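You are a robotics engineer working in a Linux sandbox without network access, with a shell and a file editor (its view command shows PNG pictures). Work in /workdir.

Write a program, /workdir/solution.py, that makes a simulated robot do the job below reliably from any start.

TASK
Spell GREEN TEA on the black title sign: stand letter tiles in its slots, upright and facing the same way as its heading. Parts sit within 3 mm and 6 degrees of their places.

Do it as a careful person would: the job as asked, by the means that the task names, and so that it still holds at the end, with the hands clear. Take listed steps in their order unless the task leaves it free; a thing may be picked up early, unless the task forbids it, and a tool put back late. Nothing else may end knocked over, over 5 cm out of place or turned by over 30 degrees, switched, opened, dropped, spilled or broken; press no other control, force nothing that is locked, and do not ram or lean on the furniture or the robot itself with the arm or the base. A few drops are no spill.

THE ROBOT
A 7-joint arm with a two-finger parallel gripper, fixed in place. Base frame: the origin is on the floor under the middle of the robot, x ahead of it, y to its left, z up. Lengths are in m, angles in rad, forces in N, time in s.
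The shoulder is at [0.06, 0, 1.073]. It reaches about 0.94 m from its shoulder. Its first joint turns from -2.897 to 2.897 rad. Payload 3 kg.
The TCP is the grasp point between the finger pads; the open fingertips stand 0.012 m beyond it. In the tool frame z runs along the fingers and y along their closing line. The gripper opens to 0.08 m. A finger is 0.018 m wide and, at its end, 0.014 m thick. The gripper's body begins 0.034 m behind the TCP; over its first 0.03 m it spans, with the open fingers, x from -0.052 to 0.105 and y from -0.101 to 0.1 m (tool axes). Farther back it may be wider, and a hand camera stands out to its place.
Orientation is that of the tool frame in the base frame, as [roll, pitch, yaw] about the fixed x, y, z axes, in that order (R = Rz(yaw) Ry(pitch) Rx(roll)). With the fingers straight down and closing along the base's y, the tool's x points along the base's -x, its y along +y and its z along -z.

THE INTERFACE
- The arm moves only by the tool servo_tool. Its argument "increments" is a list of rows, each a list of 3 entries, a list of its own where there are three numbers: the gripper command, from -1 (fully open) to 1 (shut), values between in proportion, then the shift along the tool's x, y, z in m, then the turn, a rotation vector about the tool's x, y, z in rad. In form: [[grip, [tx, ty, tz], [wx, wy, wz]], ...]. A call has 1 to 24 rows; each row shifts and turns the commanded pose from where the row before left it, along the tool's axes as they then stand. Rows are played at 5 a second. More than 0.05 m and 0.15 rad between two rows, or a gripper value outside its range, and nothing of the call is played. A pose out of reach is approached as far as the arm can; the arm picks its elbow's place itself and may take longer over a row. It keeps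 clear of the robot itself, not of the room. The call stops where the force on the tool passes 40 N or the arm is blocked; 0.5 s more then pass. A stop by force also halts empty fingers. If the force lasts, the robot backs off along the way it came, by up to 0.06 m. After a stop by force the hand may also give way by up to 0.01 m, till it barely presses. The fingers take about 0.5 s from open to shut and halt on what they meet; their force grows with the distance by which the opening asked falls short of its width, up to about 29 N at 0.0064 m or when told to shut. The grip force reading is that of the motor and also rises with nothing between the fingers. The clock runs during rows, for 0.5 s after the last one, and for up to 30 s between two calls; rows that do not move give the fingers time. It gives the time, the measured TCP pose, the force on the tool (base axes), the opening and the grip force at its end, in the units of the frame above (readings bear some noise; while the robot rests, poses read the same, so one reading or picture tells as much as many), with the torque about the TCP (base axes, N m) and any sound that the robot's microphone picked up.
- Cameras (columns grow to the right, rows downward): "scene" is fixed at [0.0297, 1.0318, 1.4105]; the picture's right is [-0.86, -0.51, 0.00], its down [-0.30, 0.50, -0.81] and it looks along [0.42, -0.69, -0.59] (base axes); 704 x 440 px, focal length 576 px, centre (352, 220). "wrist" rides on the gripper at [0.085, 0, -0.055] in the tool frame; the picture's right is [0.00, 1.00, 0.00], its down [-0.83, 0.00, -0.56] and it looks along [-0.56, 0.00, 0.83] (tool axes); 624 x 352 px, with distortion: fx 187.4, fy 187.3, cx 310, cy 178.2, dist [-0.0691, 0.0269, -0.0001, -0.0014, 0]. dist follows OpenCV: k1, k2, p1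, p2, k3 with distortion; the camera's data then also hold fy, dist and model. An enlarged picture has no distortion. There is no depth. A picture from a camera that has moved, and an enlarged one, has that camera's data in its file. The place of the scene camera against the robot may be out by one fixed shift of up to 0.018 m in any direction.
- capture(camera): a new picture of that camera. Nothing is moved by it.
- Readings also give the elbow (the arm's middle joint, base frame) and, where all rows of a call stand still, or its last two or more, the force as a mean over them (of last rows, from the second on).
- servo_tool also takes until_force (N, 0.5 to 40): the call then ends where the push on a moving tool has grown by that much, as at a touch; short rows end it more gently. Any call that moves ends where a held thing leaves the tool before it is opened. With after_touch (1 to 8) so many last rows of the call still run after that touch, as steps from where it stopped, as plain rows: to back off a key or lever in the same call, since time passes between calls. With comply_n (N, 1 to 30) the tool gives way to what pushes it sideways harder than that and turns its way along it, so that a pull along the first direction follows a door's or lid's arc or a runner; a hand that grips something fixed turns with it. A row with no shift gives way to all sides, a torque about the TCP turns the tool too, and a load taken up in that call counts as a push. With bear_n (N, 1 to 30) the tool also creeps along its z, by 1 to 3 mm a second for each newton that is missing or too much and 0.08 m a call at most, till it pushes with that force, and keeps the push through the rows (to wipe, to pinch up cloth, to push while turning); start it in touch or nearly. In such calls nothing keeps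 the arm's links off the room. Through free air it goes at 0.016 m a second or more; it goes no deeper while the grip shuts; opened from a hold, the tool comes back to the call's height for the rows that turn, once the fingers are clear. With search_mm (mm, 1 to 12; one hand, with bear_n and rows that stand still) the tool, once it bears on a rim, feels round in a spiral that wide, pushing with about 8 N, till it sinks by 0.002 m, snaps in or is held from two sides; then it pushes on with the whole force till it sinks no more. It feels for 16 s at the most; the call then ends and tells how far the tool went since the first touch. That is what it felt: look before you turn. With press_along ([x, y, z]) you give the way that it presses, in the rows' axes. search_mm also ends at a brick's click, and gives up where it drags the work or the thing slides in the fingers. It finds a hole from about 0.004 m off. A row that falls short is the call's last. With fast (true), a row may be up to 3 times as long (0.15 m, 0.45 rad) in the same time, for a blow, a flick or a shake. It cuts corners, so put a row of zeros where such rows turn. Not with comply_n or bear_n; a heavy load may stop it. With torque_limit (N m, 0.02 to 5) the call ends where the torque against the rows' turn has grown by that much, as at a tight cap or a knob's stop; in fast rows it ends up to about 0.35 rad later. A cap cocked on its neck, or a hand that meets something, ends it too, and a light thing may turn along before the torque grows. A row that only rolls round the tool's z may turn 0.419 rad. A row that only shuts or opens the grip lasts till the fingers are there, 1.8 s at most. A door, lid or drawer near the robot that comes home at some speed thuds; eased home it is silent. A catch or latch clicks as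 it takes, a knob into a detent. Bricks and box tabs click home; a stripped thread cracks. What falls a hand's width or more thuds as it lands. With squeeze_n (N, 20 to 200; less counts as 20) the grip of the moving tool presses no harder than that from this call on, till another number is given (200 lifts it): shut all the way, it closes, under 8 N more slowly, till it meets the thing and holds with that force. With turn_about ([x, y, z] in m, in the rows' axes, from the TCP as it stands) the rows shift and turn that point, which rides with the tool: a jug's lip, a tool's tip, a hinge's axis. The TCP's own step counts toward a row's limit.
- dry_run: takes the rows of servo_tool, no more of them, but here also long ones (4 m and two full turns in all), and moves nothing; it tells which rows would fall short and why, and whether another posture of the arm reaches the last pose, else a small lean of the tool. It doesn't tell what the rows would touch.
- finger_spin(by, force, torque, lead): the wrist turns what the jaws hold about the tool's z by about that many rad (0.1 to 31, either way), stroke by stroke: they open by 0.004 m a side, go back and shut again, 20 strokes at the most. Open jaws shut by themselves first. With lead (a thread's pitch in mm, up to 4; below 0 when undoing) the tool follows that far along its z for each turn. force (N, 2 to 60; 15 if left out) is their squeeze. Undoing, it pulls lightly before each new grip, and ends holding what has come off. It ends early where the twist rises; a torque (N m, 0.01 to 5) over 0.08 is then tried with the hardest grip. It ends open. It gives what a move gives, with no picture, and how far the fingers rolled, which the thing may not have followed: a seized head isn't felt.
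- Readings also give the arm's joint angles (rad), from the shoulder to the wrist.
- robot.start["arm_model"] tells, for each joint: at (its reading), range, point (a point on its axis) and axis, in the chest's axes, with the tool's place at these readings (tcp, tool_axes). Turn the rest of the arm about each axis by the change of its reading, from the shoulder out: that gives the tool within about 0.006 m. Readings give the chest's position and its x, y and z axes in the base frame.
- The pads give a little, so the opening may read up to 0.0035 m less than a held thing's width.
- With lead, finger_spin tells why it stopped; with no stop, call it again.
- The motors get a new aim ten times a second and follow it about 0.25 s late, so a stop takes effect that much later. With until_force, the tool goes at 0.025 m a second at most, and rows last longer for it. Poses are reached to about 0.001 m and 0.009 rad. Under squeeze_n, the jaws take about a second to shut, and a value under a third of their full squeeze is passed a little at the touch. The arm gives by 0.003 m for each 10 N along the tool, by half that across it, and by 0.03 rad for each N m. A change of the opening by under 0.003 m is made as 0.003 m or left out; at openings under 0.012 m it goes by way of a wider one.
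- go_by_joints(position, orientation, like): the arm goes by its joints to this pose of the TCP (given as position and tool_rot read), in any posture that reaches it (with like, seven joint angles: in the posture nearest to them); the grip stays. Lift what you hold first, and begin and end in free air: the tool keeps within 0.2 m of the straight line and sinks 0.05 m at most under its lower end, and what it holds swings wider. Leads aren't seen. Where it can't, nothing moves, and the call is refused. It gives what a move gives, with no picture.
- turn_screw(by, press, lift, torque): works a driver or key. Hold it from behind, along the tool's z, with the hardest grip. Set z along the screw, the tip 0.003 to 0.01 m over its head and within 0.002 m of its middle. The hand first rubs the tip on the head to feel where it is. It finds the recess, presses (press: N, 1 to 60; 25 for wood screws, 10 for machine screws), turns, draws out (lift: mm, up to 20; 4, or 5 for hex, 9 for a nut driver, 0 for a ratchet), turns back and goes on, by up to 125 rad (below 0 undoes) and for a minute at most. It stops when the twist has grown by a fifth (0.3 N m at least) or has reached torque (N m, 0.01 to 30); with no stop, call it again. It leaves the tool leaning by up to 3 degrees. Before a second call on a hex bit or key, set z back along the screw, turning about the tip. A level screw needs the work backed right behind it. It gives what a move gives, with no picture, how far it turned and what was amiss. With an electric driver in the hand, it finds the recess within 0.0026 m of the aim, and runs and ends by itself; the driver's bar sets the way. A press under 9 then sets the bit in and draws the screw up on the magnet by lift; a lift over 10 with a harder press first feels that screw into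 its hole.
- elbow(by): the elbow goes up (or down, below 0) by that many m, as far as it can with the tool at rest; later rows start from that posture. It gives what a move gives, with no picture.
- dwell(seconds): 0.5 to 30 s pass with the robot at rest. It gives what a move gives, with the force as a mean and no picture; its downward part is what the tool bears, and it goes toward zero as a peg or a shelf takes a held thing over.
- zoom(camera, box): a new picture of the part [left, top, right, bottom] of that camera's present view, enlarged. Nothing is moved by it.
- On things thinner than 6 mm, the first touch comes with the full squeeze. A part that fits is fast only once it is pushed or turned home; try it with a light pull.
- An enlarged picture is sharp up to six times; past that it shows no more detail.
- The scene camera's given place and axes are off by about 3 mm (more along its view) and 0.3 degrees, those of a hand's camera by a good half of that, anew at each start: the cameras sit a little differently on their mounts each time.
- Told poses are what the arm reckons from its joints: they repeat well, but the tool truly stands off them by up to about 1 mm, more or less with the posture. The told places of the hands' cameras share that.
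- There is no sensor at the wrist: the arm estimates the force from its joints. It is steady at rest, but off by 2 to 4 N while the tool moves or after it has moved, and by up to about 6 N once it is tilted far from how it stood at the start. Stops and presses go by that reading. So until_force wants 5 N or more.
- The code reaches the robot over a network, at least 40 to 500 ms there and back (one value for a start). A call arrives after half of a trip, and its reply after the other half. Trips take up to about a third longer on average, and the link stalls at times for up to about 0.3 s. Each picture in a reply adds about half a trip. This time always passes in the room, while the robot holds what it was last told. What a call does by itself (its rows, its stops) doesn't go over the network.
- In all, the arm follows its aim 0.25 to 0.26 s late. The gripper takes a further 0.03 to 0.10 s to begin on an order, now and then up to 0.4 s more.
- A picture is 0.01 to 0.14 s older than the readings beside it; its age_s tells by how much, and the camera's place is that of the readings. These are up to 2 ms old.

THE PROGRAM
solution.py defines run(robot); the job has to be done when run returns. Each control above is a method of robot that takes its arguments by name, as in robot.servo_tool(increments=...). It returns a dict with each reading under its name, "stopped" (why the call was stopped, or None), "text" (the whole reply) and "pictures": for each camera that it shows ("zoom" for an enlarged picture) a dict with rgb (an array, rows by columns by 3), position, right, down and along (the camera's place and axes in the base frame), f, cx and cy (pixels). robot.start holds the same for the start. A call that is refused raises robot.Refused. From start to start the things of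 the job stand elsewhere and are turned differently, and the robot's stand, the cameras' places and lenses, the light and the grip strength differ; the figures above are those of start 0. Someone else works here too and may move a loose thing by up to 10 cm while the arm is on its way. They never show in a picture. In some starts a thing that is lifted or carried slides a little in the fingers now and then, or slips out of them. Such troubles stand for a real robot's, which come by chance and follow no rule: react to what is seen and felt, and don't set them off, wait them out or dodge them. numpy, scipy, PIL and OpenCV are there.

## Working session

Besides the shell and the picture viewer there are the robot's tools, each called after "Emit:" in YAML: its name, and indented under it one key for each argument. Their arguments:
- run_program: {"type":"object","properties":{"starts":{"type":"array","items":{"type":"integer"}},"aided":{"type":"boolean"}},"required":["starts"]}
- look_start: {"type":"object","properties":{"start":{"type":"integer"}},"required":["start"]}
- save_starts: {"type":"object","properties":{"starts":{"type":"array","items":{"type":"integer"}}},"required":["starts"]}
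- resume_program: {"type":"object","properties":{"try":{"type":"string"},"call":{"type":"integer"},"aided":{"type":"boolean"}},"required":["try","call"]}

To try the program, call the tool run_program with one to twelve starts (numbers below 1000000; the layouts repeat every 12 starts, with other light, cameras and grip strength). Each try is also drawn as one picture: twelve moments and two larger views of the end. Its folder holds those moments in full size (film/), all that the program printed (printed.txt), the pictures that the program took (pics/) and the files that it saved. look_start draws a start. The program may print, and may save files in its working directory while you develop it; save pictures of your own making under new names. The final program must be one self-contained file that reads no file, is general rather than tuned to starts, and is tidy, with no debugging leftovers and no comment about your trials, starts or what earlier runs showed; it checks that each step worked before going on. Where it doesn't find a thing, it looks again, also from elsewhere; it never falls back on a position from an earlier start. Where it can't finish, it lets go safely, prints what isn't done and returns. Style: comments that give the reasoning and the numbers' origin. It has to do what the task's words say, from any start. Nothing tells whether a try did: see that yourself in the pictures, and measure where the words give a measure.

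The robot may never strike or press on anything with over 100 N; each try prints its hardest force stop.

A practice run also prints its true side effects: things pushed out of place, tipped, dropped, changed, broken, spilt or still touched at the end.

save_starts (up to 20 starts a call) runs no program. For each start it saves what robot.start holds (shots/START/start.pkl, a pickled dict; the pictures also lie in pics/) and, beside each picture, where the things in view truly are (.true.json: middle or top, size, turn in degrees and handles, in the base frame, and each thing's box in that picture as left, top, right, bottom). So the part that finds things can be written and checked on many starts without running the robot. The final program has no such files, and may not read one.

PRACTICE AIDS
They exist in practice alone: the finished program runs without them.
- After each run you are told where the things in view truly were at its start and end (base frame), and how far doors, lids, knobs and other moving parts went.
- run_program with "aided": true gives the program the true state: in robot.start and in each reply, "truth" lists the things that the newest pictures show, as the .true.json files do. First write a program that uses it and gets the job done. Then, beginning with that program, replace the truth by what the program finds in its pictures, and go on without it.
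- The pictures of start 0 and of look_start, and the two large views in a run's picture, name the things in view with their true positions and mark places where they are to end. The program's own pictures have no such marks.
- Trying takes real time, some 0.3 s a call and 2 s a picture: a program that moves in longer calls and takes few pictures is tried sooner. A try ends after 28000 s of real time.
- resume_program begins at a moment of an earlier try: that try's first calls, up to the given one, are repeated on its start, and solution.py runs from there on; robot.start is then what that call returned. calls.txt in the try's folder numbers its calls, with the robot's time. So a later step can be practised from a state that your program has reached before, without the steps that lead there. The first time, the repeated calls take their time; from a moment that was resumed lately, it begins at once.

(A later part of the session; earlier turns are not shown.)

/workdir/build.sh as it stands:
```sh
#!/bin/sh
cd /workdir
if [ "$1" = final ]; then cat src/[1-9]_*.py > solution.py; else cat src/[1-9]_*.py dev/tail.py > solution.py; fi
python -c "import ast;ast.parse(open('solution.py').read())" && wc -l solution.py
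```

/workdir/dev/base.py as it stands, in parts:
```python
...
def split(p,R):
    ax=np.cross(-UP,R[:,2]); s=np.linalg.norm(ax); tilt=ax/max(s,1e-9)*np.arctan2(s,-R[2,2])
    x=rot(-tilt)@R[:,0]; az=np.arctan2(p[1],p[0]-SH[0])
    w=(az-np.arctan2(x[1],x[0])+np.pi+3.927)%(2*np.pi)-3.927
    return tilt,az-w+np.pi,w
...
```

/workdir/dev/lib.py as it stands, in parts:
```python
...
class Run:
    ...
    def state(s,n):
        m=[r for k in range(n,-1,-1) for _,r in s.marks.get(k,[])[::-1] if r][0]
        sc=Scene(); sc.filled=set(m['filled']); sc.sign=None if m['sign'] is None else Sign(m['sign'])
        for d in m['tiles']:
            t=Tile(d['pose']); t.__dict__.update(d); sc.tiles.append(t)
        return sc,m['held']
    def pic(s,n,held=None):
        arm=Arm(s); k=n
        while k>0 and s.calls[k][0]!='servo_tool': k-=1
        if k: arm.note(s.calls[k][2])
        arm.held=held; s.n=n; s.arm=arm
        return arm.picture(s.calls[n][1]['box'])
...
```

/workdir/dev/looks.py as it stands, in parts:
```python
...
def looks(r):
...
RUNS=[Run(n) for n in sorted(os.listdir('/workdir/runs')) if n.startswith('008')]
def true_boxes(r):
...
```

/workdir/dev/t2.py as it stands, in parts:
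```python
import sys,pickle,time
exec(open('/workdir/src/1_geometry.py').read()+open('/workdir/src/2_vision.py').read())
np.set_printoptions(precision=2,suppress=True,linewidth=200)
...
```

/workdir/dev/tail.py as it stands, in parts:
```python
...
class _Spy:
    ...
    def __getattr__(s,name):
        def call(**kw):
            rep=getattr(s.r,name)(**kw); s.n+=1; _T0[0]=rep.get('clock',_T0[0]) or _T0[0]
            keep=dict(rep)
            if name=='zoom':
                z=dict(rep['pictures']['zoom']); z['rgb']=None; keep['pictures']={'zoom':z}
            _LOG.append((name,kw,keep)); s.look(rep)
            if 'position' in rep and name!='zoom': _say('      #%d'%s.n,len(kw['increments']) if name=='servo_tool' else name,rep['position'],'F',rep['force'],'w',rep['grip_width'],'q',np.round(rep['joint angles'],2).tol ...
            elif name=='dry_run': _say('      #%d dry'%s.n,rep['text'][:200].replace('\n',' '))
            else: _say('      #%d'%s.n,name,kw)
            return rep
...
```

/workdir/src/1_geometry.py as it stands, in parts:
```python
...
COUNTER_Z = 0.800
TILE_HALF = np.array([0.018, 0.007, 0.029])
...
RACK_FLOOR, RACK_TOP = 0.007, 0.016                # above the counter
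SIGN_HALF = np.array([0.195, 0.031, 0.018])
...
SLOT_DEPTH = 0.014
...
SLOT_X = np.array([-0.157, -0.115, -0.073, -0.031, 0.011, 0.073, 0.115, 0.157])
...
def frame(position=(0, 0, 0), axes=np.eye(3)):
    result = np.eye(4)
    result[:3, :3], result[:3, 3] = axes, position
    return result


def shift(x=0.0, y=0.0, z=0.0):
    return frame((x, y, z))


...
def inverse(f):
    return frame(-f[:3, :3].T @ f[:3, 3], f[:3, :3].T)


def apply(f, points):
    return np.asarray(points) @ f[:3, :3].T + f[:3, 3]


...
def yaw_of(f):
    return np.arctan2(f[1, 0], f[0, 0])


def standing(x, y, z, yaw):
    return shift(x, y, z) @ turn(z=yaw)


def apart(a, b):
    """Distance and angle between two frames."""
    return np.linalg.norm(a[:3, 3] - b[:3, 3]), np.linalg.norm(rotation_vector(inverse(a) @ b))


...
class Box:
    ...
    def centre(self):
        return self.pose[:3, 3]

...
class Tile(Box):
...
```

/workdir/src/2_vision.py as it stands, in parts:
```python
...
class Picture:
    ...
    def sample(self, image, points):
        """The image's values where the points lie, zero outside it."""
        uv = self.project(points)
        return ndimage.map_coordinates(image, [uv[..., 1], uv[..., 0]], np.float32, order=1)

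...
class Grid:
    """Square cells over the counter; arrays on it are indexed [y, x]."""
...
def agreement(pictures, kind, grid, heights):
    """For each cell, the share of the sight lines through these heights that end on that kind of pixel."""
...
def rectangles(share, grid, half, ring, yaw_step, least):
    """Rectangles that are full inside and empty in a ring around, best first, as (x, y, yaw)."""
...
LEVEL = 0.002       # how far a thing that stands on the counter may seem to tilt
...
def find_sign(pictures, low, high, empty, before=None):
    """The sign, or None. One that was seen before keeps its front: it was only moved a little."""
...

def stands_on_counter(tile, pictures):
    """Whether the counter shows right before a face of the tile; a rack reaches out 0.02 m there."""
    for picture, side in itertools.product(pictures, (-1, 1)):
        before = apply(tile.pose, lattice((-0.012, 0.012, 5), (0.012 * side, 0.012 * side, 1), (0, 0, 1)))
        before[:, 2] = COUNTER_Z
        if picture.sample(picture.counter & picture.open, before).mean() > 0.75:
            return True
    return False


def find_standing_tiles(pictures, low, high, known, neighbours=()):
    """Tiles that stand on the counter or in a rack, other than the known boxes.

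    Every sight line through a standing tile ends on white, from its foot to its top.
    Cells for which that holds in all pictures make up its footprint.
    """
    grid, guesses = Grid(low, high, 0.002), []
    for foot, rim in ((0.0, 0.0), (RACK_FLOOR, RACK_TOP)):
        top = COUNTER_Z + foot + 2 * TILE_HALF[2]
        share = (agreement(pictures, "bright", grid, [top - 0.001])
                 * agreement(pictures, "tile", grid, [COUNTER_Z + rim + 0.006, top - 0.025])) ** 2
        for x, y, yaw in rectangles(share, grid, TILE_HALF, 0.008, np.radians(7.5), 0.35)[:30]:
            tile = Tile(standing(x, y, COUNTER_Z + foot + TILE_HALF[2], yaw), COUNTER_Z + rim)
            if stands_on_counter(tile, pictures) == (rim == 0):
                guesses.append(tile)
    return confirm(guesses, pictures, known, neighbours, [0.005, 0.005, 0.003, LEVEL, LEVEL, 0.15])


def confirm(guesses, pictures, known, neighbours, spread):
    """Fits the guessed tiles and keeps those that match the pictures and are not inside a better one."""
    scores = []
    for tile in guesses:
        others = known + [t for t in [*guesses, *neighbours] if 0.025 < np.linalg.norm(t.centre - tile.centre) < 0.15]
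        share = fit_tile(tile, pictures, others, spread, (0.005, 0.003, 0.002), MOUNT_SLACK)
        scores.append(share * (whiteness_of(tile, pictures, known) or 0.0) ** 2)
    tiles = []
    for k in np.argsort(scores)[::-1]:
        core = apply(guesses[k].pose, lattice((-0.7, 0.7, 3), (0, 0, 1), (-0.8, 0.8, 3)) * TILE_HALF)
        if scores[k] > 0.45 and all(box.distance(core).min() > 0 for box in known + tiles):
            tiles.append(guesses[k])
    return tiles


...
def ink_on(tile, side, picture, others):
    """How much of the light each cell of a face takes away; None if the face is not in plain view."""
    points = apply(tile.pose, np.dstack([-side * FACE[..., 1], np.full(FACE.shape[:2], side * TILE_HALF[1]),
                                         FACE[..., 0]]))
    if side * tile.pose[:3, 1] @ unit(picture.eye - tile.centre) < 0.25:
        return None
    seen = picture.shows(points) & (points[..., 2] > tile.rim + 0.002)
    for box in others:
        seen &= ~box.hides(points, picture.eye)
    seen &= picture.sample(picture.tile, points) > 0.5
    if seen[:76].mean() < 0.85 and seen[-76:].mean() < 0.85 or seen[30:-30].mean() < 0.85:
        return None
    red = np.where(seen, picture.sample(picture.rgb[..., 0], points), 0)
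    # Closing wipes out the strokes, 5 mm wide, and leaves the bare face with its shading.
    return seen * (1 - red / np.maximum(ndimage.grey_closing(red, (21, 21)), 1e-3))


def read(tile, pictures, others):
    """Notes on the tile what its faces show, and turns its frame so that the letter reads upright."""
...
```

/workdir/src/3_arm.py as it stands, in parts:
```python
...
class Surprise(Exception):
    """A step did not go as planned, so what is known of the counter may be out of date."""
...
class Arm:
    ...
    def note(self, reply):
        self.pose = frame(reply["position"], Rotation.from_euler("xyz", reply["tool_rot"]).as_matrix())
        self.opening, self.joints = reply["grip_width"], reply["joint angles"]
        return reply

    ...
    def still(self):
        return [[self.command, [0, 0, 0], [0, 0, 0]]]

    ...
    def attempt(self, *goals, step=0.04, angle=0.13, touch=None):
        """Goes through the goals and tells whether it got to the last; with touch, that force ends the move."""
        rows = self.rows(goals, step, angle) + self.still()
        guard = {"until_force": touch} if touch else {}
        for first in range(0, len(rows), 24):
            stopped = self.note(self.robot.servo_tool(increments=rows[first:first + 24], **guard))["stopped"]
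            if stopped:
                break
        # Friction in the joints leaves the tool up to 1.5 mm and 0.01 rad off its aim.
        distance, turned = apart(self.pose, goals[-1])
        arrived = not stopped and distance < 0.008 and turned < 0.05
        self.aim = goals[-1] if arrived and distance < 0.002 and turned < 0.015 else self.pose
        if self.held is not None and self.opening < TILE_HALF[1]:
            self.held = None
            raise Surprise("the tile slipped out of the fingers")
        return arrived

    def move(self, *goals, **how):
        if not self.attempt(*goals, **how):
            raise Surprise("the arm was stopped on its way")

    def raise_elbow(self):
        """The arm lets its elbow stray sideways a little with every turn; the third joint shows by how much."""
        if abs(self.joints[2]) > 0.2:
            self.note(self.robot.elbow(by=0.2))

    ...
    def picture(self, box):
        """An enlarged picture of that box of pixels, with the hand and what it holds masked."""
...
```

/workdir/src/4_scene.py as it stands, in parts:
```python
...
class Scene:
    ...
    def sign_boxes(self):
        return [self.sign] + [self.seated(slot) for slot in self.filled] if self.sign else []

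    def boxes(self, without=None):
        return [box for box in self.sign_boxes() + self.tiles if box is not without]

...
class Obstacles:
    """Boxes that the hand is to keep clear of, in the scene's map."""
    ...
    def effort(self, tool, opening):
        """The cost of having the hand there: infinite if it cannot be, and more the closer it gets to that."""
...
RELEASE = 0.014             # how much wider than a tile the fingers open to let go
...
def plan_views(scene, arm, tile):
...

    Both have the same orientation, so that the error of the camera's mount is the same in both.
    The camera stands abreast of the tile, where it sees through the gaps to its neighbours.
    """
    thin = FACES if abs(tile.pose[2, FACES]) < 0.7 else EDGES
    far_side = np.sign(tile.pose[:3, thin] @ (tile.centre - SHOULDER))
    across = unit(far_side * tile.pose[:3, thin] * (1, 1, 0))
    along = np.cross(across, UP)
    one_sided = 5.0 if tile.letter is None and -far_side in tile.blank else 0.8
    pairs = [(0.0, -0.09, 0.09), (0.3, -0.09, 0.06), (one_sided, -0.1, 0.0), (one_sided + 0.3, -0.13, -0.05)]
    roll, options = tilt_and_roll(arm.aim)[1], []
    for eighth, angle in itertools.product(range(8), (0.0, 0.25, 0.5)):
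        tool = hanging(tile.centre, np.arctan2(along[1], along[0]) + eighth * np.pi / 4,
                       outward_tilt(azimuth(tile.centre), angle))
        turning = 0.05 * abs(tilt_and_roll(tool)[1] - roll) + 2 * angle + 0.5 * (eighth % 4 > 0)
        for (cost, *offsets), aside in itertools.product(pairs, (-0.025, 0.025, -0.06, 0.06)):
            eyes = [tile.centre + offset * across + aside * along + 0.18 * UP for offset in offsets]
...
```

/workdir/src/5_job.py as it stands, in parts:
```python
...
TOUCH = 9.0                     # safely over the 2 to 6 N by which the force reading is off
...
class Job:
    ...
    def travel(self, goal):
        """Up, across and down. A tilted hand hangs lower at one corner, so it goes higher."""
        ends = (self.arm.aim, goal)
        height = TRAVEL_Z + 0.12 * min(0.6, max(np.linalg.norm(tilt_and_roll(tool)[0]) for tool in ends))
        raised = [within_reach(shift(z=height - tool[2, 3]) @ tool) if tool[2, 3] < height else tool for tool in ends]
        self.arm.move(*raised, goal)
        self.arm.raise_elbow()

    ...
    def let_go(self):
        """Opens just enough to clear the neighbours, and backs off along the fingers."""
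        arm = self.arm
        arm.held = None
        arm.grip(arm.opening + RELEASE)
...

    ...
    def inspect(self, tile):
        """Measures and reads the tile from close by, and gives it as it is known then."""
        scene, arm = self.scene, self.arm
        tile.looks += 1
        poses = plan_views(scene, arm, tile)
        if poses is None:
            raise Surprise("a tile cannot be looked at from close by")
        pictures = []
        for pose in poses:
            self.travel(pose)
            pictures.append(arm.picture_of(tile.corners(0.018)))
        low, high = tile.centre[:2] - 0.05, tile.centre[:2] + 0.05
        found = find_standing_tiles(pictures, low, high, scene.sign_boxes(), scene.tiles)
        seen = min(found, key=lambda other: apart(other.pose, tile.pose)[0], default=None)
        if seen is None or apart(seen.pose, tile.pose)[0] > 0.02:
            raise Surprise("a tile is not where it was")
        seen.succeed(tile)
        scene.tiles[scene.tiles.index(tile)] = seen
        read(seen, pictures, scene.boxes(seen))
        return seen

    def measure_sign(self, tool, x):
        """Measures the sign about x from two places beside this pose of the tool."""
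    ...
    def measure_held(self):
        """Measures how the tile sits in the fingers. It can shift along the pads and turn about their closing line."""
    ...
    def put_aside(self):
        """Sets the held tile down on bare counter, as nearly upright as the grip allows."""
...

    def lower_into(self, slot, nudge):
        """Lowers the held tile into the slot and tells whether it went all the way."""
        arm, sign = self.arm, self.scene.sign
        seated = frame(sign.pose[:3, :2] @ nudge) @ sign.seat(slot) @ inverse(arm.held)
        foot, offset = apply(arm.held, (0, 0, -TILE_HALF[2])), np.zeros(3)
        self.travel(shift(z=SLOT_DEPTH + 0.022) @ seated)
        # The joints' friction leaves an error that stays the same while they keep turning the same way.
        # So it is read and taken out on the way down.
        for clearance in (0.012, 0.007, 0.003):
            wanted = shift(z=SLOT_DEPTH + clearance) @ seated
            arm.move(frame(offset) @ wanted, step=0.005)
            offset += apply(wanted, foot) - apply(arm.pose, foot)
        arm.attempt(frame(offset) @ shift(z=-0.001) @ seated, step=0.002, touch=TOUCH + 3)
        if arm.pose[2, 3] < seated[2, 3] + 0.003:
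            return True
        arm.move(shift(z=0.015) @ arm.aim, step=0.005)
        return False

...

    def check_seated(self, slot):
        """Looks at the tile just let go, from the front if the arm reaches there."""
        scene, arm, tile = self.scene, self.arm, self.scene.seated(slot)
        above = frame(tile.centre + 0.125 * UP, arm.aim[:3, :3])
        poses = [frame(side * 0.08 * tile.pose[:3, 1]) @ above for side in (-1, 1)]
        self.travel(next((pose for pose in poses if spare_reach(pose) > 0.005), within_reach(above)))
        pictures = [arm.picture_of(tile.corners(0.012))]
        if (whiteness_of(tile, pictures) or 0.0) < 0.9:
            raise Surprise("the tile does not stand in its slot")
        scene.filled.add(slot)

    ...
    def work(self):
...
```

View /workdir/dev/m.png

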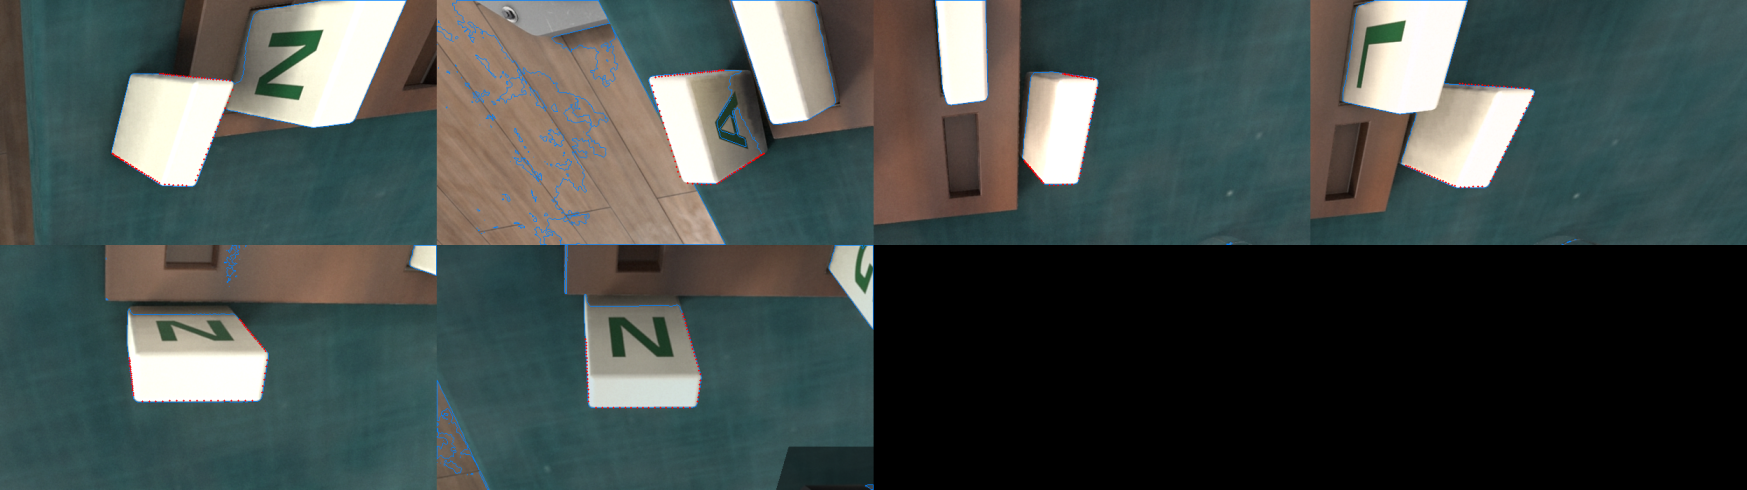

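```bash
cd /workdir && cat dev/t4.py && python - <<'E'
s=open('src/2_vision.py').read()
a=s.index('def stands_on_counter'); b=s.index('def confirm(')
s=s[:a]+'''def find_standing_tiles(pictures, low, high, known, neighbours=()):
    """Tiles that stand on the counter or in a rack, other than the known boxes, of which the sign is the first.

    Every sight line through a standing tile ends on a pale pixel, and through its top on a bright one.
    Cells for which that holds in all pictures make up its footprint.
    """
    # The camera's mount makes all heights read wrong by the same 2 or 3 mm; the sign shows by how much.
    floor = known[0].centre[2] - SIGN_HALF[2]
    grid, middle = Grid(low, high, 0.002), floor + RACK_FLOOR / 2 + TILE_HALF[2]
    share = (agreement(pictures, "bright", grid, [middle + TILE_HALF[2] - 0.002])
             * agreement(pictures, "tile", grid, [middle - 0.008, middle + 0.008])) ** 2
    guesses = [Tile(standing(x, y, middle, yaw), COUNTER_Z + RACK_TOP)
               for x, y, yaw in rectangles(share, grid, TILE_HALF, 0.008, np.radians(7.5), 0.3)[:30]]
    tiles = confirm(guesses, pictures, known, neighbours, [0.005, 0.005, 0.005, LEVEL, LEVEL, 0.15])
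    for tile in tiles:
        tile.rim = COUNTER_Z + RACK_TOP * (tile.centre[2] > middle)
    return [tile for tile in tiles if abs(tile.centre[2] - middle) < RACK_FLOOR]


'''+s[b:]
s=s.replace('''    seen &= picture.sample(picture.tile, points) > 0.5
''','')
open('src/2_vision.py','w').write(s)
E
python dev/t8.py
```

```text
import sys,pickle,time,glob
exec(''.join(open(f).read() for f in sorted(glob.glob('/workdir/src/[123]_*.py'))))
np.set_printoptions(precision=1,suppress=True,linewidth=200)
for s in range(12):
    L=pickle.load(open(f'/workdir/runs/006_start{s}/log.pkl','rb')); T=pickle.load(open(f'/workdir/dev/truth{s}.pkl','rb'))
    t0=time.time()
    P=[Picture(r['pictures']['zoom']) for r in L if r.get('tag')=='survey']
    sign=find_sign(P,(-0.1,-0.2),(1.05,1.0),range(8))
    tiles=find_standing_tiles(P,(-0.1,-0.2),(1.05,1.0),[sign] if sign else [])
    for t in tiles: read(t,P,[o for o in tiles if o is not t]+[sign])
    TT=[t for t in T if t['name'].startswith('letter')]; out=[]
    for t in tiles:
        k=min(TT,key=lambda x:np.linalg.norm(t.centre-x['centre'])); e=1000*(t.centre-k['centre']); dy=(np.degrees(yaw_of(t.pose))-k['yaw']+90)%180-90
        bad=(t.rim>0.81)!=(k['centre'][2]>0.833)
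        out.append(k['name'][7]+(t.letter or '-_'[len(t.blank)>0])+('!' if bad else '')+('v' if t.pose[2,2]<0 else '')+(f'({np.abs(e).max():.0f},{dy:.0f})' if np.abs(e).max()>6 or abs(dy)>5 else ''))
    print(s,len(tiles),' '.join(sorted(out)),round(time.time()-t0,1))
for s in range(24):
    st=pickle.load(open(f'/workdir/shots/{s}/start.pkl','rb')); p=Picture(st['pictures']['scene'])
    g=Grid((-1,-1),(1.1,1),0.01); m=ndimage.binary_opening(p.plan(p.counter,g,0.8)>0.5,iterations=2); q=g.points()[m]-SHOULDER[:2]; r=np.hypot(*q.T); az=np.degrees(np.arctan2(q[:,1],q[:,0]))[r<0.9]
    T=pickle.load(open(f'/workdir/dev/truth{s%12}.pkl','rb')); ta=[np.degrees(azimuth(t['centre'])) for t in T if t['name'].startswith('letter')]
    print(s,np.percentile(az,[1,99]),np.array([min(ta),max(ta)]),round(r.min(),2),round(min(radius(np.array(t['centre'])) for t in T if t['name'].startswith('letter')),2))
start24 [30, 32] K 0.8160000000000001 (array([-1.7 , -1.25, -6.63]), np.float64(0.8), None, set())
start24 [34, 36] G 0.8 (array([ 0.74,  0.83, -0.08]), np.float64(0.8), None, set())
start32 [73, 75] E 0.8160000000000001 (array([-3.21, -3.02, -6.27]), np.float64(0.8), None, set())
88 86 rms [1.63 1.1  1.06 1.04] max [3.17 2.13 2.5  3.18] share [0.98 0.99 0.99 0.99 0.99 1.   1.   1.  ] white [0.9  0.96 0.96 0.97 0.98 1.   1.   1.  ]
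```

View /workdir/dev/m.png

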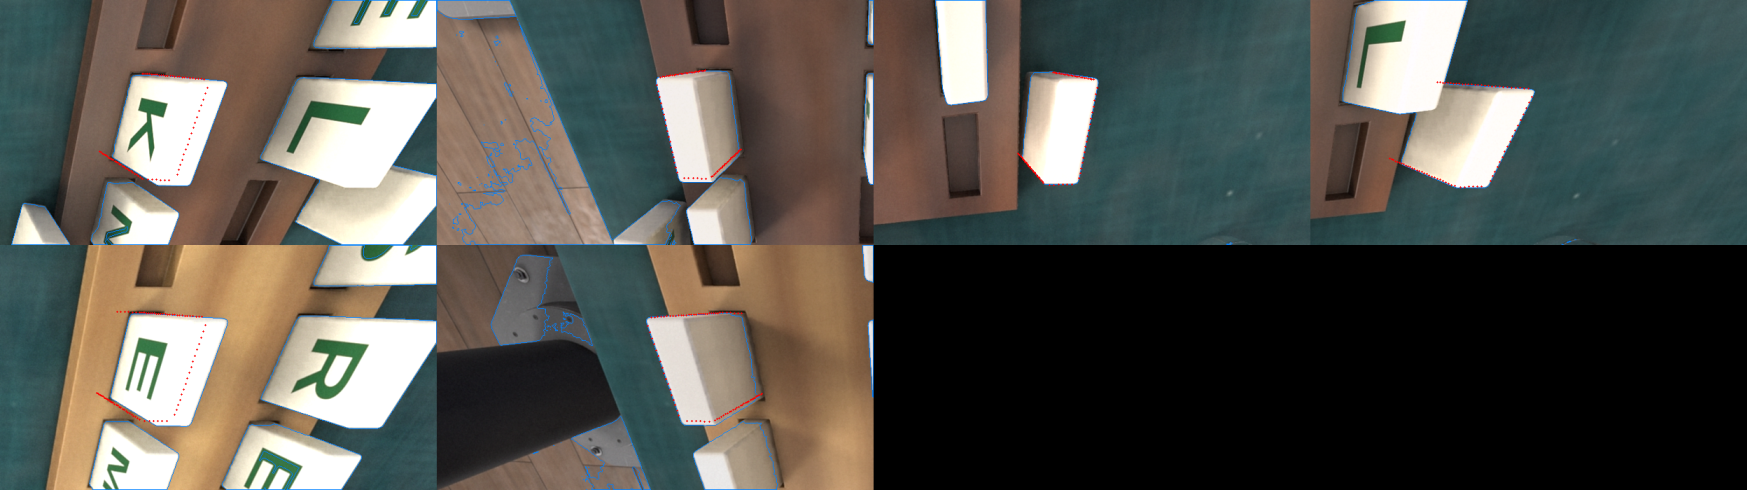

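```bash
cd /workdir && python - <<'E'
s=open('src/2_vision.py').read()
a=s.index("    grid, middle = Grid(low, high, 0.002)"); b=s.index('def confirm(')
s=s[:a]+'''    grid, guesses = Grid(low, high, 0.002), []
    for z in floor + TILE_HALF[2] + np.array([0.0, RACK_FLOOR]):
        share = (agreement(pictures, "bright", grid, [z + TILE_HALF[2] - 0.001])
                 * agreement(pictures, "tile", grid, [z - 0.008, z + 0.008])) ** 2
        guesses += [Tile(standing(x, y, z, yaw), COUNTER_Z + RACK_TOP)
                    for x, y, yaw in rectangles(share, grid, TILE_HALF, 0.008, np.radians(7.5), 0.3)[:30]]
    tiles = confirm(guesses, pictures, known, neighbours, [0.005, 0.005, 0.004, LEVEL, LEVEL, 0.15])
    feet = [tile.centre[2] - TILE_HALF[2] - floor for tile in tiles]
    for tile, foot in zip(tiles, feet):
        tile.rim = COUNTER_Z + RACK_TOP * (foot > RACK_FLOOR / 2)
    return [tile for tile, foot in zip(tiles, feet) if -0.004 < foot < RACK_FLOOR + 0.004]


'''+s[b:]
open('src/2_vision.py','w').write(s)
E
python dev/t8.py; sed -i '/^for s in range(24)/,$d' dev/t4.py; sed -i 's/\[123\]_/[1-9]_/' dev/t4.py; python dev/t4.py
cat > dev/t9.py <<'E'
exec(open('/workdir/dev/looks.py').read())
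for r in RUNS+[Run('007_start6')]:
    lines=open(r.dir+'/trace.txt').read().split('\n'); S=[]; cur=None
    for l in lines:
        if '> survey' in l: cur=[]; S.append(cur)
        if '> locate_sign' in l: cur=None
        m=re.search(r'#(\d+) zoom',l)
        if m and cur is not None: cur.append(int(m.group(1)))
    for ns in S[:1] if '008' in r.dir else S:
        if not ns: continue
        P=[r.pic(n) for n in ns]; eyes=np.array([p.eye[:2] for p in P]); lo,hi=eyes.min(0)-.45,eyes.max(0)+.45
        sc,_=r.state(ns[0])
        sign=find_sign(P,lo,hi,sc.empty,sc.sign)
        if sign is None: print(r.dir[-7:],ns,'no sign'); continue
        sc.sign=sign
        tiles=find_standing_tiles(P,lo,hi,sc.sign_boxes())
        for t in tiles: read(t,P,[o for o in tiles if o is not t]+[sign])
        T=[b for b in true_boxes(r) if b.kind=='tile']; out=[]
        for t in tiles:
            k=min(T,key=lambda x:np.linalg.norm(t.centre-x.centre)); e=1000*(t.centre-k.centre); dy=(np.degrees(yaw_of(t.pose)-yaw_of(k.pose))+90)%180-90
            out.append(k.letter.lower()+(t.letter or '-_'[len(t.blank)>0])+('!' if t.rim!=k.rim else '')+('v' if t.pose[2,2]<0 else '')+(f'({np.abs(e).max():.0f},{dy:.0f})' if np.abs(e).max()>6 or abs(dy)>5 else ''))
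        print(r.dir[-7:],len(tiles),'+',len(sc.filled),'bias %.1f'%(1000*(sign.centre[2]-.818)),' '.join(sorted(out)))
E
python dev/t9.py
```

```text
start24 [34, 36] G 0.8 (array([0.68, 0.82, 0.04]), np.float64(0.8), None, set())
88 88 rms [1.62 1.1  1.03 1.17] max [3.17 2.13 2.47 4.36] share [0.98 0.99 0.99 0.99 1.   1.   1.   1.  ] white [0.9  0.96 0.96 0.97 0.98 1.   1.   1.  ]
0 12 a_ eE eE eE g_ kK lL mM nN rR sS tT 3.3
1 11 aA! eE eE eE kK! lL mM(6,1) nN! rR sS tT 3.0
2 12 aA eE eE eE gG kK lL mM nN rR sS tT 3.1
3 12 aA eE eE eE gG kK lL mM nN rR sS t_ 2.9
4 12 aA eE eE eE g-(4,22) kK lL mM nN rR sS tT 2.7
5 12 aA eE eE e_ gG kK l- m- nN rR sS t- 2.9
6 12 aA eE eE eE gG kK lL mM nN rR sS t_ 2.9
7 12 a_(9,-0) eE eE! e_(7,1) g- kK(7,2) lL(5,-12) mM nN(7,-1) rR sS! tT 2.9
8 12 aA eE eE eE gG(7,-1) kK lL mM nN(7,0) rR sS tT 3.2
9 12 aA eE eE eF gG kK lL mM nN rR s-(2,-26) tT 3.3
10 12 aA eE eE eE g_ kK lL mM nN rR sS tT 3.0
11 13 aA eE eF e_ gG kK l- m- nN rR s- s-!(251,-67) tT 2.9
start24 11 + 0 bias -3.0 a_ eE eE eE g_ kK mM nN rR sS tT
start25 12 + 0 bias 0.4 aA eE eE eE gG kK lL mM nN rR sS tT
start26 12 + 0 bias -1.7 aA eE eE eE gG kK lL mM nN rR sS tT
start27 12 + 0 bias -3.0 aA eE eE eE gG kK lL mM nN! rR sS t_
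start31 12 + 0 bias 0.3 a_ eE eE e_ g- kK lL mM nN rR sS tT
start32 12 + 0 bias -1.7 aA eE eE eE gG kK lL mM nN rR sS tT
start34 12 + 0 bias -0.9 aA eE eE eF g_ kK lL mM nN rR sS tT
start35 12 + 0 bias -0.4 aA eE eE e_ gG kK lL mM nN rR sS tTTraceback (most recent call last):
  File "/workdir/dev/t9.py", line 12, in <module>
    sc,_=r.state(ns[0])
         ~~~~~~~^^^^^^^
  File "<string>", line 17, in state
IndexError: list index out of range
```

```bash
cd /workdir && grep -n -A9 '> lower_into' runs/007_start6/trace.txt | cut -c1-190 | head -90
```

```text
64:  44.5 > lower_into 7 [0 0]
65-  46.6       #33 6 [0.6358, 0.3805, 0.9067] F [-1.7, -1.1, 0.4] w 0.0139 q [0.63, 0.61, -0.05, 1.62, 0.04, 0.91, -1.98] 
66-  48.0       #34 4 [0.6355, 0.3807, 0.8972] F [-0.8, -1.5, -0.1] w 0.0139 q [0.63, 0.62, -0.05, 1.62, 0.04, 0.89, -1.98] 
67-  49.1       #35 3 [0.637, 0.381, 0.8912] F [-1.6, -1.3, 0.1] w 0.0139 q [0.63, 0.64, -0.05, 1.62, 0.04, 0.89, -1.98] 
68-  50.1       #36 2 [0.636, 0.3803, 0.8868] F [-1.9, -1.5, 0.1] w 0.0139 q [0.63, 0.64, -0.05, 1.63, 0.04, 0.88, -1.98] 
69-  52.7       TRUTH letter a tile [0.639, 0.379, 0.851] -34.0 0
70-  52.7       #37 10 [0.6365, 0.3808, 0.8701] F [-2.4, -2.8, 3.5] w 0.0139 q [0.62, 0.67, -0.04, 1.62, 0.04, 0.85, -1.98] 
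71-  52.7 < lower_into True 
72-  53.6       #38 1 [0.636, 0.3814, 0.8686] F [-2.1, -0.9, 0.5] w 0.0281 q [0.62, 0.67, -0.04, 1.62, 0.04, 0.85, -1.98] 
73-  55.0       #39 4 [0.6362, 0.3817, 0.9039] F [-1.6, -0.9, 0.4] w 0.0281 q [0.62, 0.62, -0.04, 1.62, 0.03, 0.91, -1.98] 
--
107:  85.3 > lower_into 6 [0 0]
108-  87.4       #59 6 [0.6021, 0.4051, 0.9032] F [-1.3, -1.9, 0.3] w 0.0139 q [0.31, 0.61, 0.38, 1.68, -0.27, 0.9, -1.75] 
109-  88.9       #60 4 [0.6019, 0.4054, 0.8939] F [-0.7, -0.3, 0.4] w 0.0139 q [0.32, 0.63, 0.38, 1.68, -0.27, 0.88, -1.74] 
110-  90.1       #61 3 [0.6018, 0.4058, 0.888] F [-0.8, 0.2, 0.3] w 0.0139 q [0.32, 0.64, 0.38, 1.68, -0.28, 0.88, -1.74] 
111-  91.0       #62 2 [0.6017, 0.4058, 0.8844] F [-0.7, 0.4, -0.3] w 0.0139 q [0.32, 0.64, 0.37, 1.68, -0.28, 0.87, -1.74] 
112-  93.8       TRUTH letter e tile [0.605, 0.403, 0.851] -34.0 0
113-  93.8       #63 11 [0.6028, 0.4042, 0.8678] F [-2.8, -0.3, 4.3] w 0.0139 q [0.32, 0.67, 0.36, 1.69, -0.29, 0.84, -1.74] 
114-  93.8 < lower_into True 
115-  94.6       #64 1 [0.6028, 0.4045, 0.8665] F [-1.4, 0.9, 1.3] w 0.0281 q [0.32, 0.67, 0.36, 1.69, -0.29, 0.84, -1.74] 
116-  96.0       #65 4 [0.6026, 0.4039, 0.9016] F [-0.9, 0.7, 0.3] w 0.0281 q [0.31, 0.62, 0.38, 1.68, -0.27, 0.9, -1.74] 
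--
316: 250.7 > lower_into 4 [0 0]
317- 252.9       #171 6 [0.5174, 0.4624, 0.9032] F [-0.9, -0.6, 1.3] w 0.0139 q [-0.17, 1.02, 1.22, 1.74, -1.03, 1.19, -1.18] 
318- 254.2       #172 4 [0.5182, 0.4621, 0.8929] F [-2.4, -0.5, 0.8] w 0.0139 q [-0.16, 1.03, 1.2, 1.74, -1.04, 1.17, -1.18] 
319- 255.2       #173 2 [0.5185, 0.4628, 0.8885] F [-2.4, -1.3, 0.3] w 0.0139 q [-0.16, 1.03, 1.2, 1.74, -1.04, 1.17, -1.18] 
320- 256.2       #174 2 [0.5184, 0.4629, 0.8838] F [-2.3, -0.6, 0.1] w 0.0139 q [-0.16, 1.03, 1.19, 1.74, -1.05, 1.16, -1.18] 
321- 258.1       #175 10 [0.5185, 0.462, 0.88] F [-2.8, -2.3, 2.1] w 0.0139 q [-0.15, 1.03, 1.18, 1.74, -1.05, 1.15, -1.18] stopped in row 7: the force on the tool changed by as much as was 
322- 259.7       #176 5 [0.5185, 0.4622, 0.8944] F [-0.6, -0.9, -0.2] w 0.0139 q [-0.16, 1.02, 1.2, 1.74, -1.03, 1.17, -1.19] 
323- 259.7 < lower_into False 
324- 259.7 > measure_sign (0.5182 0.4625 0.9522 yaw -34.1 tilt 0.0) 0.0110
325- 261.5       #177 6 [0.4929, 0.426, 0.9516] F [-1.2, -0.6, -0.2] w 0.0139 q [-0.35, 0.9, 1.35, 1.91, -0.96, 1.19, -1.19] 
--
335: 263.4 > lower_into 4 [0 0]
336- 265.5       #182 6 [0.5176, 0.4627, 0.9023] F [-0.9, 0.9, 0.8] w 0.0139 q [-0.17, 1.0, 1.21, 1.74, -1.03, 1.17, -1.2] 
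337- 266.9       #183 4 [0.5178, 0.4632, 0.8929] F [-1.2, 0.8, 1.4] w 0.0139 q [-0.16, 1.01, 1.19, 1.74, -1.03, 1.15, -1.19] 
338- 267.9       #184 2 [0.5186, 0.4627, 0.8879] F [-1.5, 0.3, 1.9] w 0.0139 q [-0.16, 1.02, 1.18, 1.74, -1.04, 1.15, -1.19] 
339- 268.8       #185 2 [0.5179, 0.462, 0.8848] F [-1.1, 0.2, 1.1] w 0.0139 q [-0.16, 1.02, 1.18, 1.75, -1.04, 1.14, -1.19] 
340- 271.6       TRUTH letter n tile [0.518, 0.462, 0.851] -34.0 0
341- 271.6       #186 11 [0.5182, 0.4616, 0.8674] F [-0.5, -2.3, 6.9] w 0.0139 q [-0.14, 1.03, 1.15, 1.75, -1.06, 1.12, -1.18] 
342- 271.6 < lower_into True 
343- 272.8       #187 1 [0.518, 0.4616, 0.8674] F [-0.8, -0.3, 2.0] w 0.0281 q [-0.14, 1.03, 1.15, 1.75, -1.06, 1.12, -1.18] 
344- 274.2       #188 4 [0.5179, 0.4616, 0.9009] F [-1.3, -0.4, 0.0] w 0.0281 q [-0.16, 0.99, 1.19, 1.75, -1.01, 1.15, -1.2] 
--
381: 303.2 > lower_into 3 [0 0]
382- 305.3       #208 6 [0.4821, 0.4878, 0.9034] F [-2.2, -1.0, 0.4] w 0.0139 q [-0.08, 0.93, 1.15, 1.77, -0.94, 1.12, -1.14] 
383- 306.7       #209 4 [0.482, 0.488, 0.8928] F [-2.4, -1.2, 1.5] w 0.0139 q [-0.08, 0.95, 1.15, 1.77, -0.97, 1.12, -1.13] 
384- 307.7       #210 2 [0.4821, 0.4877, 0.8886] F [-2.1, -1.2, 0.9] w 0.0139 q [-0.08, 0.96, 1.14, 1.77, -0.98, 1.11, -1.13] 
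385- 308.6       #211 2 [0.4812, 0.4871, 0.8847] F [-2.5, -0.8, 0.7] w 0.0139 q [-0.08, 0.96, 1.14, 1.78, -0.98, 1.1, -1.13] 
386- 310.6       #212 11 [0.4821, 0.4868, 0.8803] F [-2.3, -0.9, 1.2] w 0.0139 q [-0.07, 0.96, 1.13, 1.77, -0.98, 1.09, -1.13] stopped in row 7: the force on the tool changed by as much as w
387- 312.2       #213 5 [0.4821, 0.4876, 0.8947] F [-2.5, -0.3, -1.1] w 0.0139 q [-0.08, 0.94, 1.14, 1.77, -0.96, 1.11, -1.14] 
388- 312.2 < lower_into False 
389- 312.2 > measure_sign (0.4817 0.4876 0.9523 yaw -34.1 tilt 0.4) -0.0310
390- 313.9       #214 6 [0.4559, 0.4503, 0.9514] F [-2.0, 0.9, 0.1] w 0.0139 q [-0.27, 0.81, 1.3, 1.94, -0.88, 1.14, -1.15] 
--
400: 315.9 > lower_into 3 [0 0]
401- 318.0       #219 6 [0.4812, 0.4881, 0.9025] F [-2.2, 0.8, 0.4] w 0.0139 q [-0.08, 0.92, 1.14, 1.78, -0.95, 1.11, -1.15] 
402- 319.4       #220 4 [0.4814, 0.4879, 0.8927] F [-3.7, -0.6, -0.2] w 0.0139 q [-0.08, 0.94, 1.14, 1.78, -0.97, 1.11, -1.14] 
403- 320.3       #221 2 [0.4816, 0.488, 0.888] F [-3.4, -0.5, -0.1] w 0.0139 q [-0.07, 0.95, 1.13, 1.78, -0.98, 1.1, -1.13] 
404- 321.3       #222 2 [0.4817, 0.4881, 0.8838] F [-3.1, -0.8, -0.4] w 0.0139 q [-0.07, 0.95, 1.13, 1.78, -0.98, 1.1, -1.13] 
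405- 323.1       #223 10 [0.4817, 0.4876, 0.8809] F [-2.3, -1.0, 1.3] w 0.0139 q [-0.06, 0.95, 1.12, 1.78, -0.98, 1.09, -1.13] stopped in row 6: the force on the tool changed by as much as w
406- 324.6       #224 5 [0.4817, 0.4873, 0.8952] F [-1.6, 0.8, 0.0] w 0.0139 q [-0.08, 0.93, 1.14, 1.78, -0.96, 1.11, -1.14] 
407- 324.6 < lower_into False 
408- 324.6 > measure_sign (0.4817 0.4876 0.9519 yaw -34.1 tilt 0.1) -0.0310
409- 326.4       #225 6 [0.4563, 0.4504, 0.9511] F [-1.6, -0.3, -0.3] w 0.0139 q [-0.27, 0.8, 1.3, 1.94, -0.88, 1.12, -1.15] 
--
419: 328.3 > lower_into 3 [0.0008 0]
420- 330.5       #230 6 [0.4822, 0.487, 0.9024] F [-2.5, -0.7, 0.8] w 0.0139 q [-0.08, 0.92, 1.14, 1.78, -0.94, 1.1, -1.15] 
421- 331.8       #231 4 [0.4823, 0.487, 0.8928] F [-1.7, -1.1, 0.1] w 0.0139 q [-0.07, 0.93, 1.12, 1.78, -0.95, 1.09, -1.15] 
422- 332.8       #232 2 [0.4826, 0.487, 0.8882] F [-1.4, -0.4, 0.3] w 0.0139 q [-0.07, 0.93, 1.12, 1.78, -0.96, 1.08, -1.15] 
423- 333.8       #233 2 [0.4824, 0.487, 0.8847] F [-0.7, 0.0, 0.3] w 0.0139 q [-0.06, 0.94, 1.11, 1.78, -0.96, 1.08, -1.15] 
424- 336.6       TRUTH letter e tile [0.484, 0.486, 0.851] -34.0 0
425- 336.6       #234 11 [0.4822, 0.4868, 0.8677] F [-3.8, -3.9, 2.9] w 0.0139 q [-0.06, 0.97, 1.1, 1.78, -0.99, 1.07, -1.13] 
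426- 336.6 < lower_into True 
427- 338.4       #235 1 [0.4821, 0.4869, 0.8677] F [-1.3, 0.1, 0.6] w 0.0281 q [-0.06, 0.97, 1.1, 1.78, -0.99, 1.07, -1.13] 
428- 339.7       #236 4 [0.483, 0.4866, 0.9018] F [-2.2, -0.5, 0.0] w 0.0281 q [-0.08, 0.92, 1.14, 1.77, -0.94, 1.11, -1.15] 
--
464: 365.8 > lower_into 0 [0 0]
465- 367.9       #255 6 [0.3814, 0.5538, 0.9031] F [-1.7, 0.0, -0.1] w 0.0139 q [0.34, 0.64, 0.79, 1.83, -0.57, 0.91, 2.0] 
466- 369.3       #256 4 [0.3816, 0.5542, 0.8941] F [-1.7, -0.6, 0.3] w 0.0139 q [0.41, 0.62, 0.7, 1.84, -0.52, 0.87, 1.96] 
467- 370.4       #257 3 [0.3811, 0.5537, 0.8886] F [-1.8, 0.4, 0.1] w 0.0139 q [0.42, 0.63, 0.7, 1.84, -0.52, 0.86, 1.97] 
468- 371.4       #258 2 [0.3803, 0.5546, 0.8858] F [-1.7, 0.0, -0.1] w 0.0139 q [0.42, 0.63, 0.69, 1.84, -0.53, 0.85, 1.97] 
469- 374.2       TRUTH letter g tile [0.379, 0.556, 0.851] -34.0 0
470- 374.2       #259 11 [0.381, 0.5546, 0.8692] F [-1.2, -1.2, 5.8] w 0.0139 q [0.48, 0.64, 0.62, 1.84, -0.5, 0.82, 1.96] 
471- 374.2 < lower_into True 
472- 375.2       #260 1 [0.381, 0.5539, 0.8662] F [-1.2, -0.7, 1.4] w 0.0281 q [0.48, 0.65, 0.62, 1.85, -0.5, 0.81, 1.96] 
473- 376.5       #261 4 [0.381, 0.5532, 0.9018] F [-1.1, 0.0, -0.3] w 0.0281 q [0.46, 0.58, 0.65, 1.85, -0.45, 0.86, 1.93] 
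--
508: 400.9 > lower_into 2 [0 0]
509- 403.0       #280 6 [0.4467, 0.5115, 0.9013] F [-1.5, -0.7, 0.6] w 0.0139 q [-0.01, 0.89, 1.12, 1.8, -0.92, 1.08, -1.09] 
```

```bash
cd /workdir && python - <<'E'
s=open('src/3_arm.py').read()
s=s.replace('''        if abs(self.joints[2]) > 0.2:
''','''        if abs(self.joints[2]) > 0.4:
''')
s=s.replace('''        if self.held is not None and self.opening < TILE_HALF[1]:
            self.held = None
            raise Surprise("the tile slipped out of the fingers")
        return arrived
''','''        self.check_hold()
        return arrived

    def check_hold(self):
        if self.held is not None and self.opening < TILE_HALF[1]:
            self.held = None
            raise Surprise("the tile slipped out of the fingers")

    def feel_down(self, force):
        """Bears straight down with this force, feeling round in a small spiral for a way in."""
        down = -self.aim[2, :3]
        self.note(self.robot.servo_tool(increments=3 * self.still(), bear_n=force, search_mm=3,
                                        press_along=down.tolist()))
        self.aim = self.pose
        self.check_hold()
''')
open('src/3_arm.py','w').write(s)
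s=open('src/4_scene.py').read()
s=s.replace("one_sided = 5.0 if tile.letter is None and -far_side in tile.blank else 0.8","one_sided = 5.0 if tile.letter is None else 0.8")
open('src/4_scene.py','w').write(s)
s=open('src/5_job.py').read()
a=s.index("    def lower_into"); b=s.index("    def check_seated")
s=s[:a]+'''    def lower_into(self, slot):
        """Lowers the held tile into the slot and tells whether it went all the way."""
        arm = self.arm
        seated = self.scene.sign.seat(slot) @ inverse(arm.held)
        foot, offset = apply(arm.held, (0, 0, -TILE_HALF[2])), np.zeros(3)
        self.travel(shift(z=SLOT_DEPTH + 0.022) @ seated)
        # The joints' friction leaves an error that stays much the same while they keep turning the same way.
        # So it is read and taken out on the way down.
        for clearance, share in ((0.01, 0.8), (0.003, 0.5)):
            wanted = shift(z=SLOT_DEPTH + clearance) @ seated
            arm.move(frame(offset) @ wanted, step=0.005)
            offset += share * (apply(wanted, foot) - apply(arm.pose, foot))
        arm.attempt(frame(offset) @ shift(z=-0.001) @ seated, step=0.002, touch=TOUCH + 3)
        if arm.pose[2, 3] > seated[2, 3] + 0.003:
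            arm.feel_down(TOUCH + 3)
        if arm.pose[2, 3] < seated[2, 3] + 0.003:
            return True
        arm.move(shift(z=0.02) @ arm.aim, step=0.005)
        return False

    def seat(self, slot):
        """Stands the held tile in the slot; puts it aside for a new grip if that does not work."""
        arm, scene = self.arm, self.scene
        for _ in range(3):
            self.measure_sign(shift(z=0.085) @ scene.sign.seat(slot) @ inverse(arm.held), SLOT_X[slot])
            self.measure_held()
            tool = scene.sign.seat(slot) @ inverse(arm.held)
            if Obstacles(scene, scene.boxes()).effort(tool, arm.opening + RELEASE) == np.inf:
                break
            if self.lower_into(slot):
                self.let_go()
                return self.check_seated(slot)
        self.put_aside()

'''+s[b:]
s=s.replace('''        scene.tiles[scene.tiles.index(tile)] = seen
''','''        scene.tiles[scene.tiles.index(tile)] = seen
        scene.tiles += [new for new in found if all(apart(new.pose, old.pose)[0] > 0.02 for old in scene.tiles)]
''')
open('src/5_job.py','w').write(s)
s=open('dev/tail.py').read()
s=s.replace("(rep['stopped'] or '')[:110])","(rep['stopped'] or '')[:110],rep['text'][rep['text'].find('chest axes')+70:][:400].replace('\\n',' ') if 'search_mm' in kw or 'thud' in rep['text'] else '')")
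open('dev/tail.py','w').write(s)
E
./build.sh; python - <<'E'
exec(open('/workdir/dev/lib.py').read())
r=Run('007_start6'); print(r.calls[175][2]['text']); print([k for k in r.calls[175][2]])
E
```

```text
1524 solution.py
clock: 258.1
position: [0.5185, 0.462, 0.88]
tool_rot: [3.138, 0.003, -0.601]
force: [-2.8, -2.3, 2.1]
wrist_torque: [-0.12, -0.26, -0.03]
grip_width: 0.0139
gripper_force: 31.0
joint angles: [-0.154, 1.035, 1.178, 1.738, -1.051, 1.15, -1.18]
elbow: [0.3561, 0.0311, 1.207]
joints allow a turn about the tool's z of: [4.363, -2.443]
chest position: [-0.0001, -0.0, 1.073]
chest axes: [[1.0, 0.0, 0.0], [0.0, 1.0, 0.0], [0.0, 0.0, 1.0]]
stopped in row 7: the force on the tool changed by as much as was asked; the commanded pose now lies on the row's line, as far along as the tool got
['stopped', 'text', 'clock', 'position', 'tool_rot', 'force', 'wrist_torque', 'grip_width', 'gripper_force', 'joint angles', 'elbow', "joints allow a turn about the tool's z of", 'chest position', 'chest axes', 'stopped in row 7', 'truth', 'pictures']
```

```bash
cd /workdir && python - <<'E'
s=open('dev/tail.py').read()
s=s.replace("rep['text'][rep['text'].find('chest axes')+70:][:400].replace('\\n',' ') if 'search_mm' in kw or 'thud' in rep['text'] else '')","'NOTE '+rep['text'].split('chest axes')[1].split('\\n',1)[1][:400].replace('\\n',' | ') if not rep['stopped'] and '\\n' in rep['text'].split('chest axes')[-1].strip() or 'search_mm' in kw or 'thud' in rep['text'] else '')")
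open('dev/tail.py','w').write(s)
E
./build.sh; grep -n NOTE solution.py | cut -c1-120
```

```text
1524 solution.py
1490:            if 'position' in rep and name!='zoom': _say('      #%d'%s.n,len(kw['increments']) if name=='servo_tool'
```

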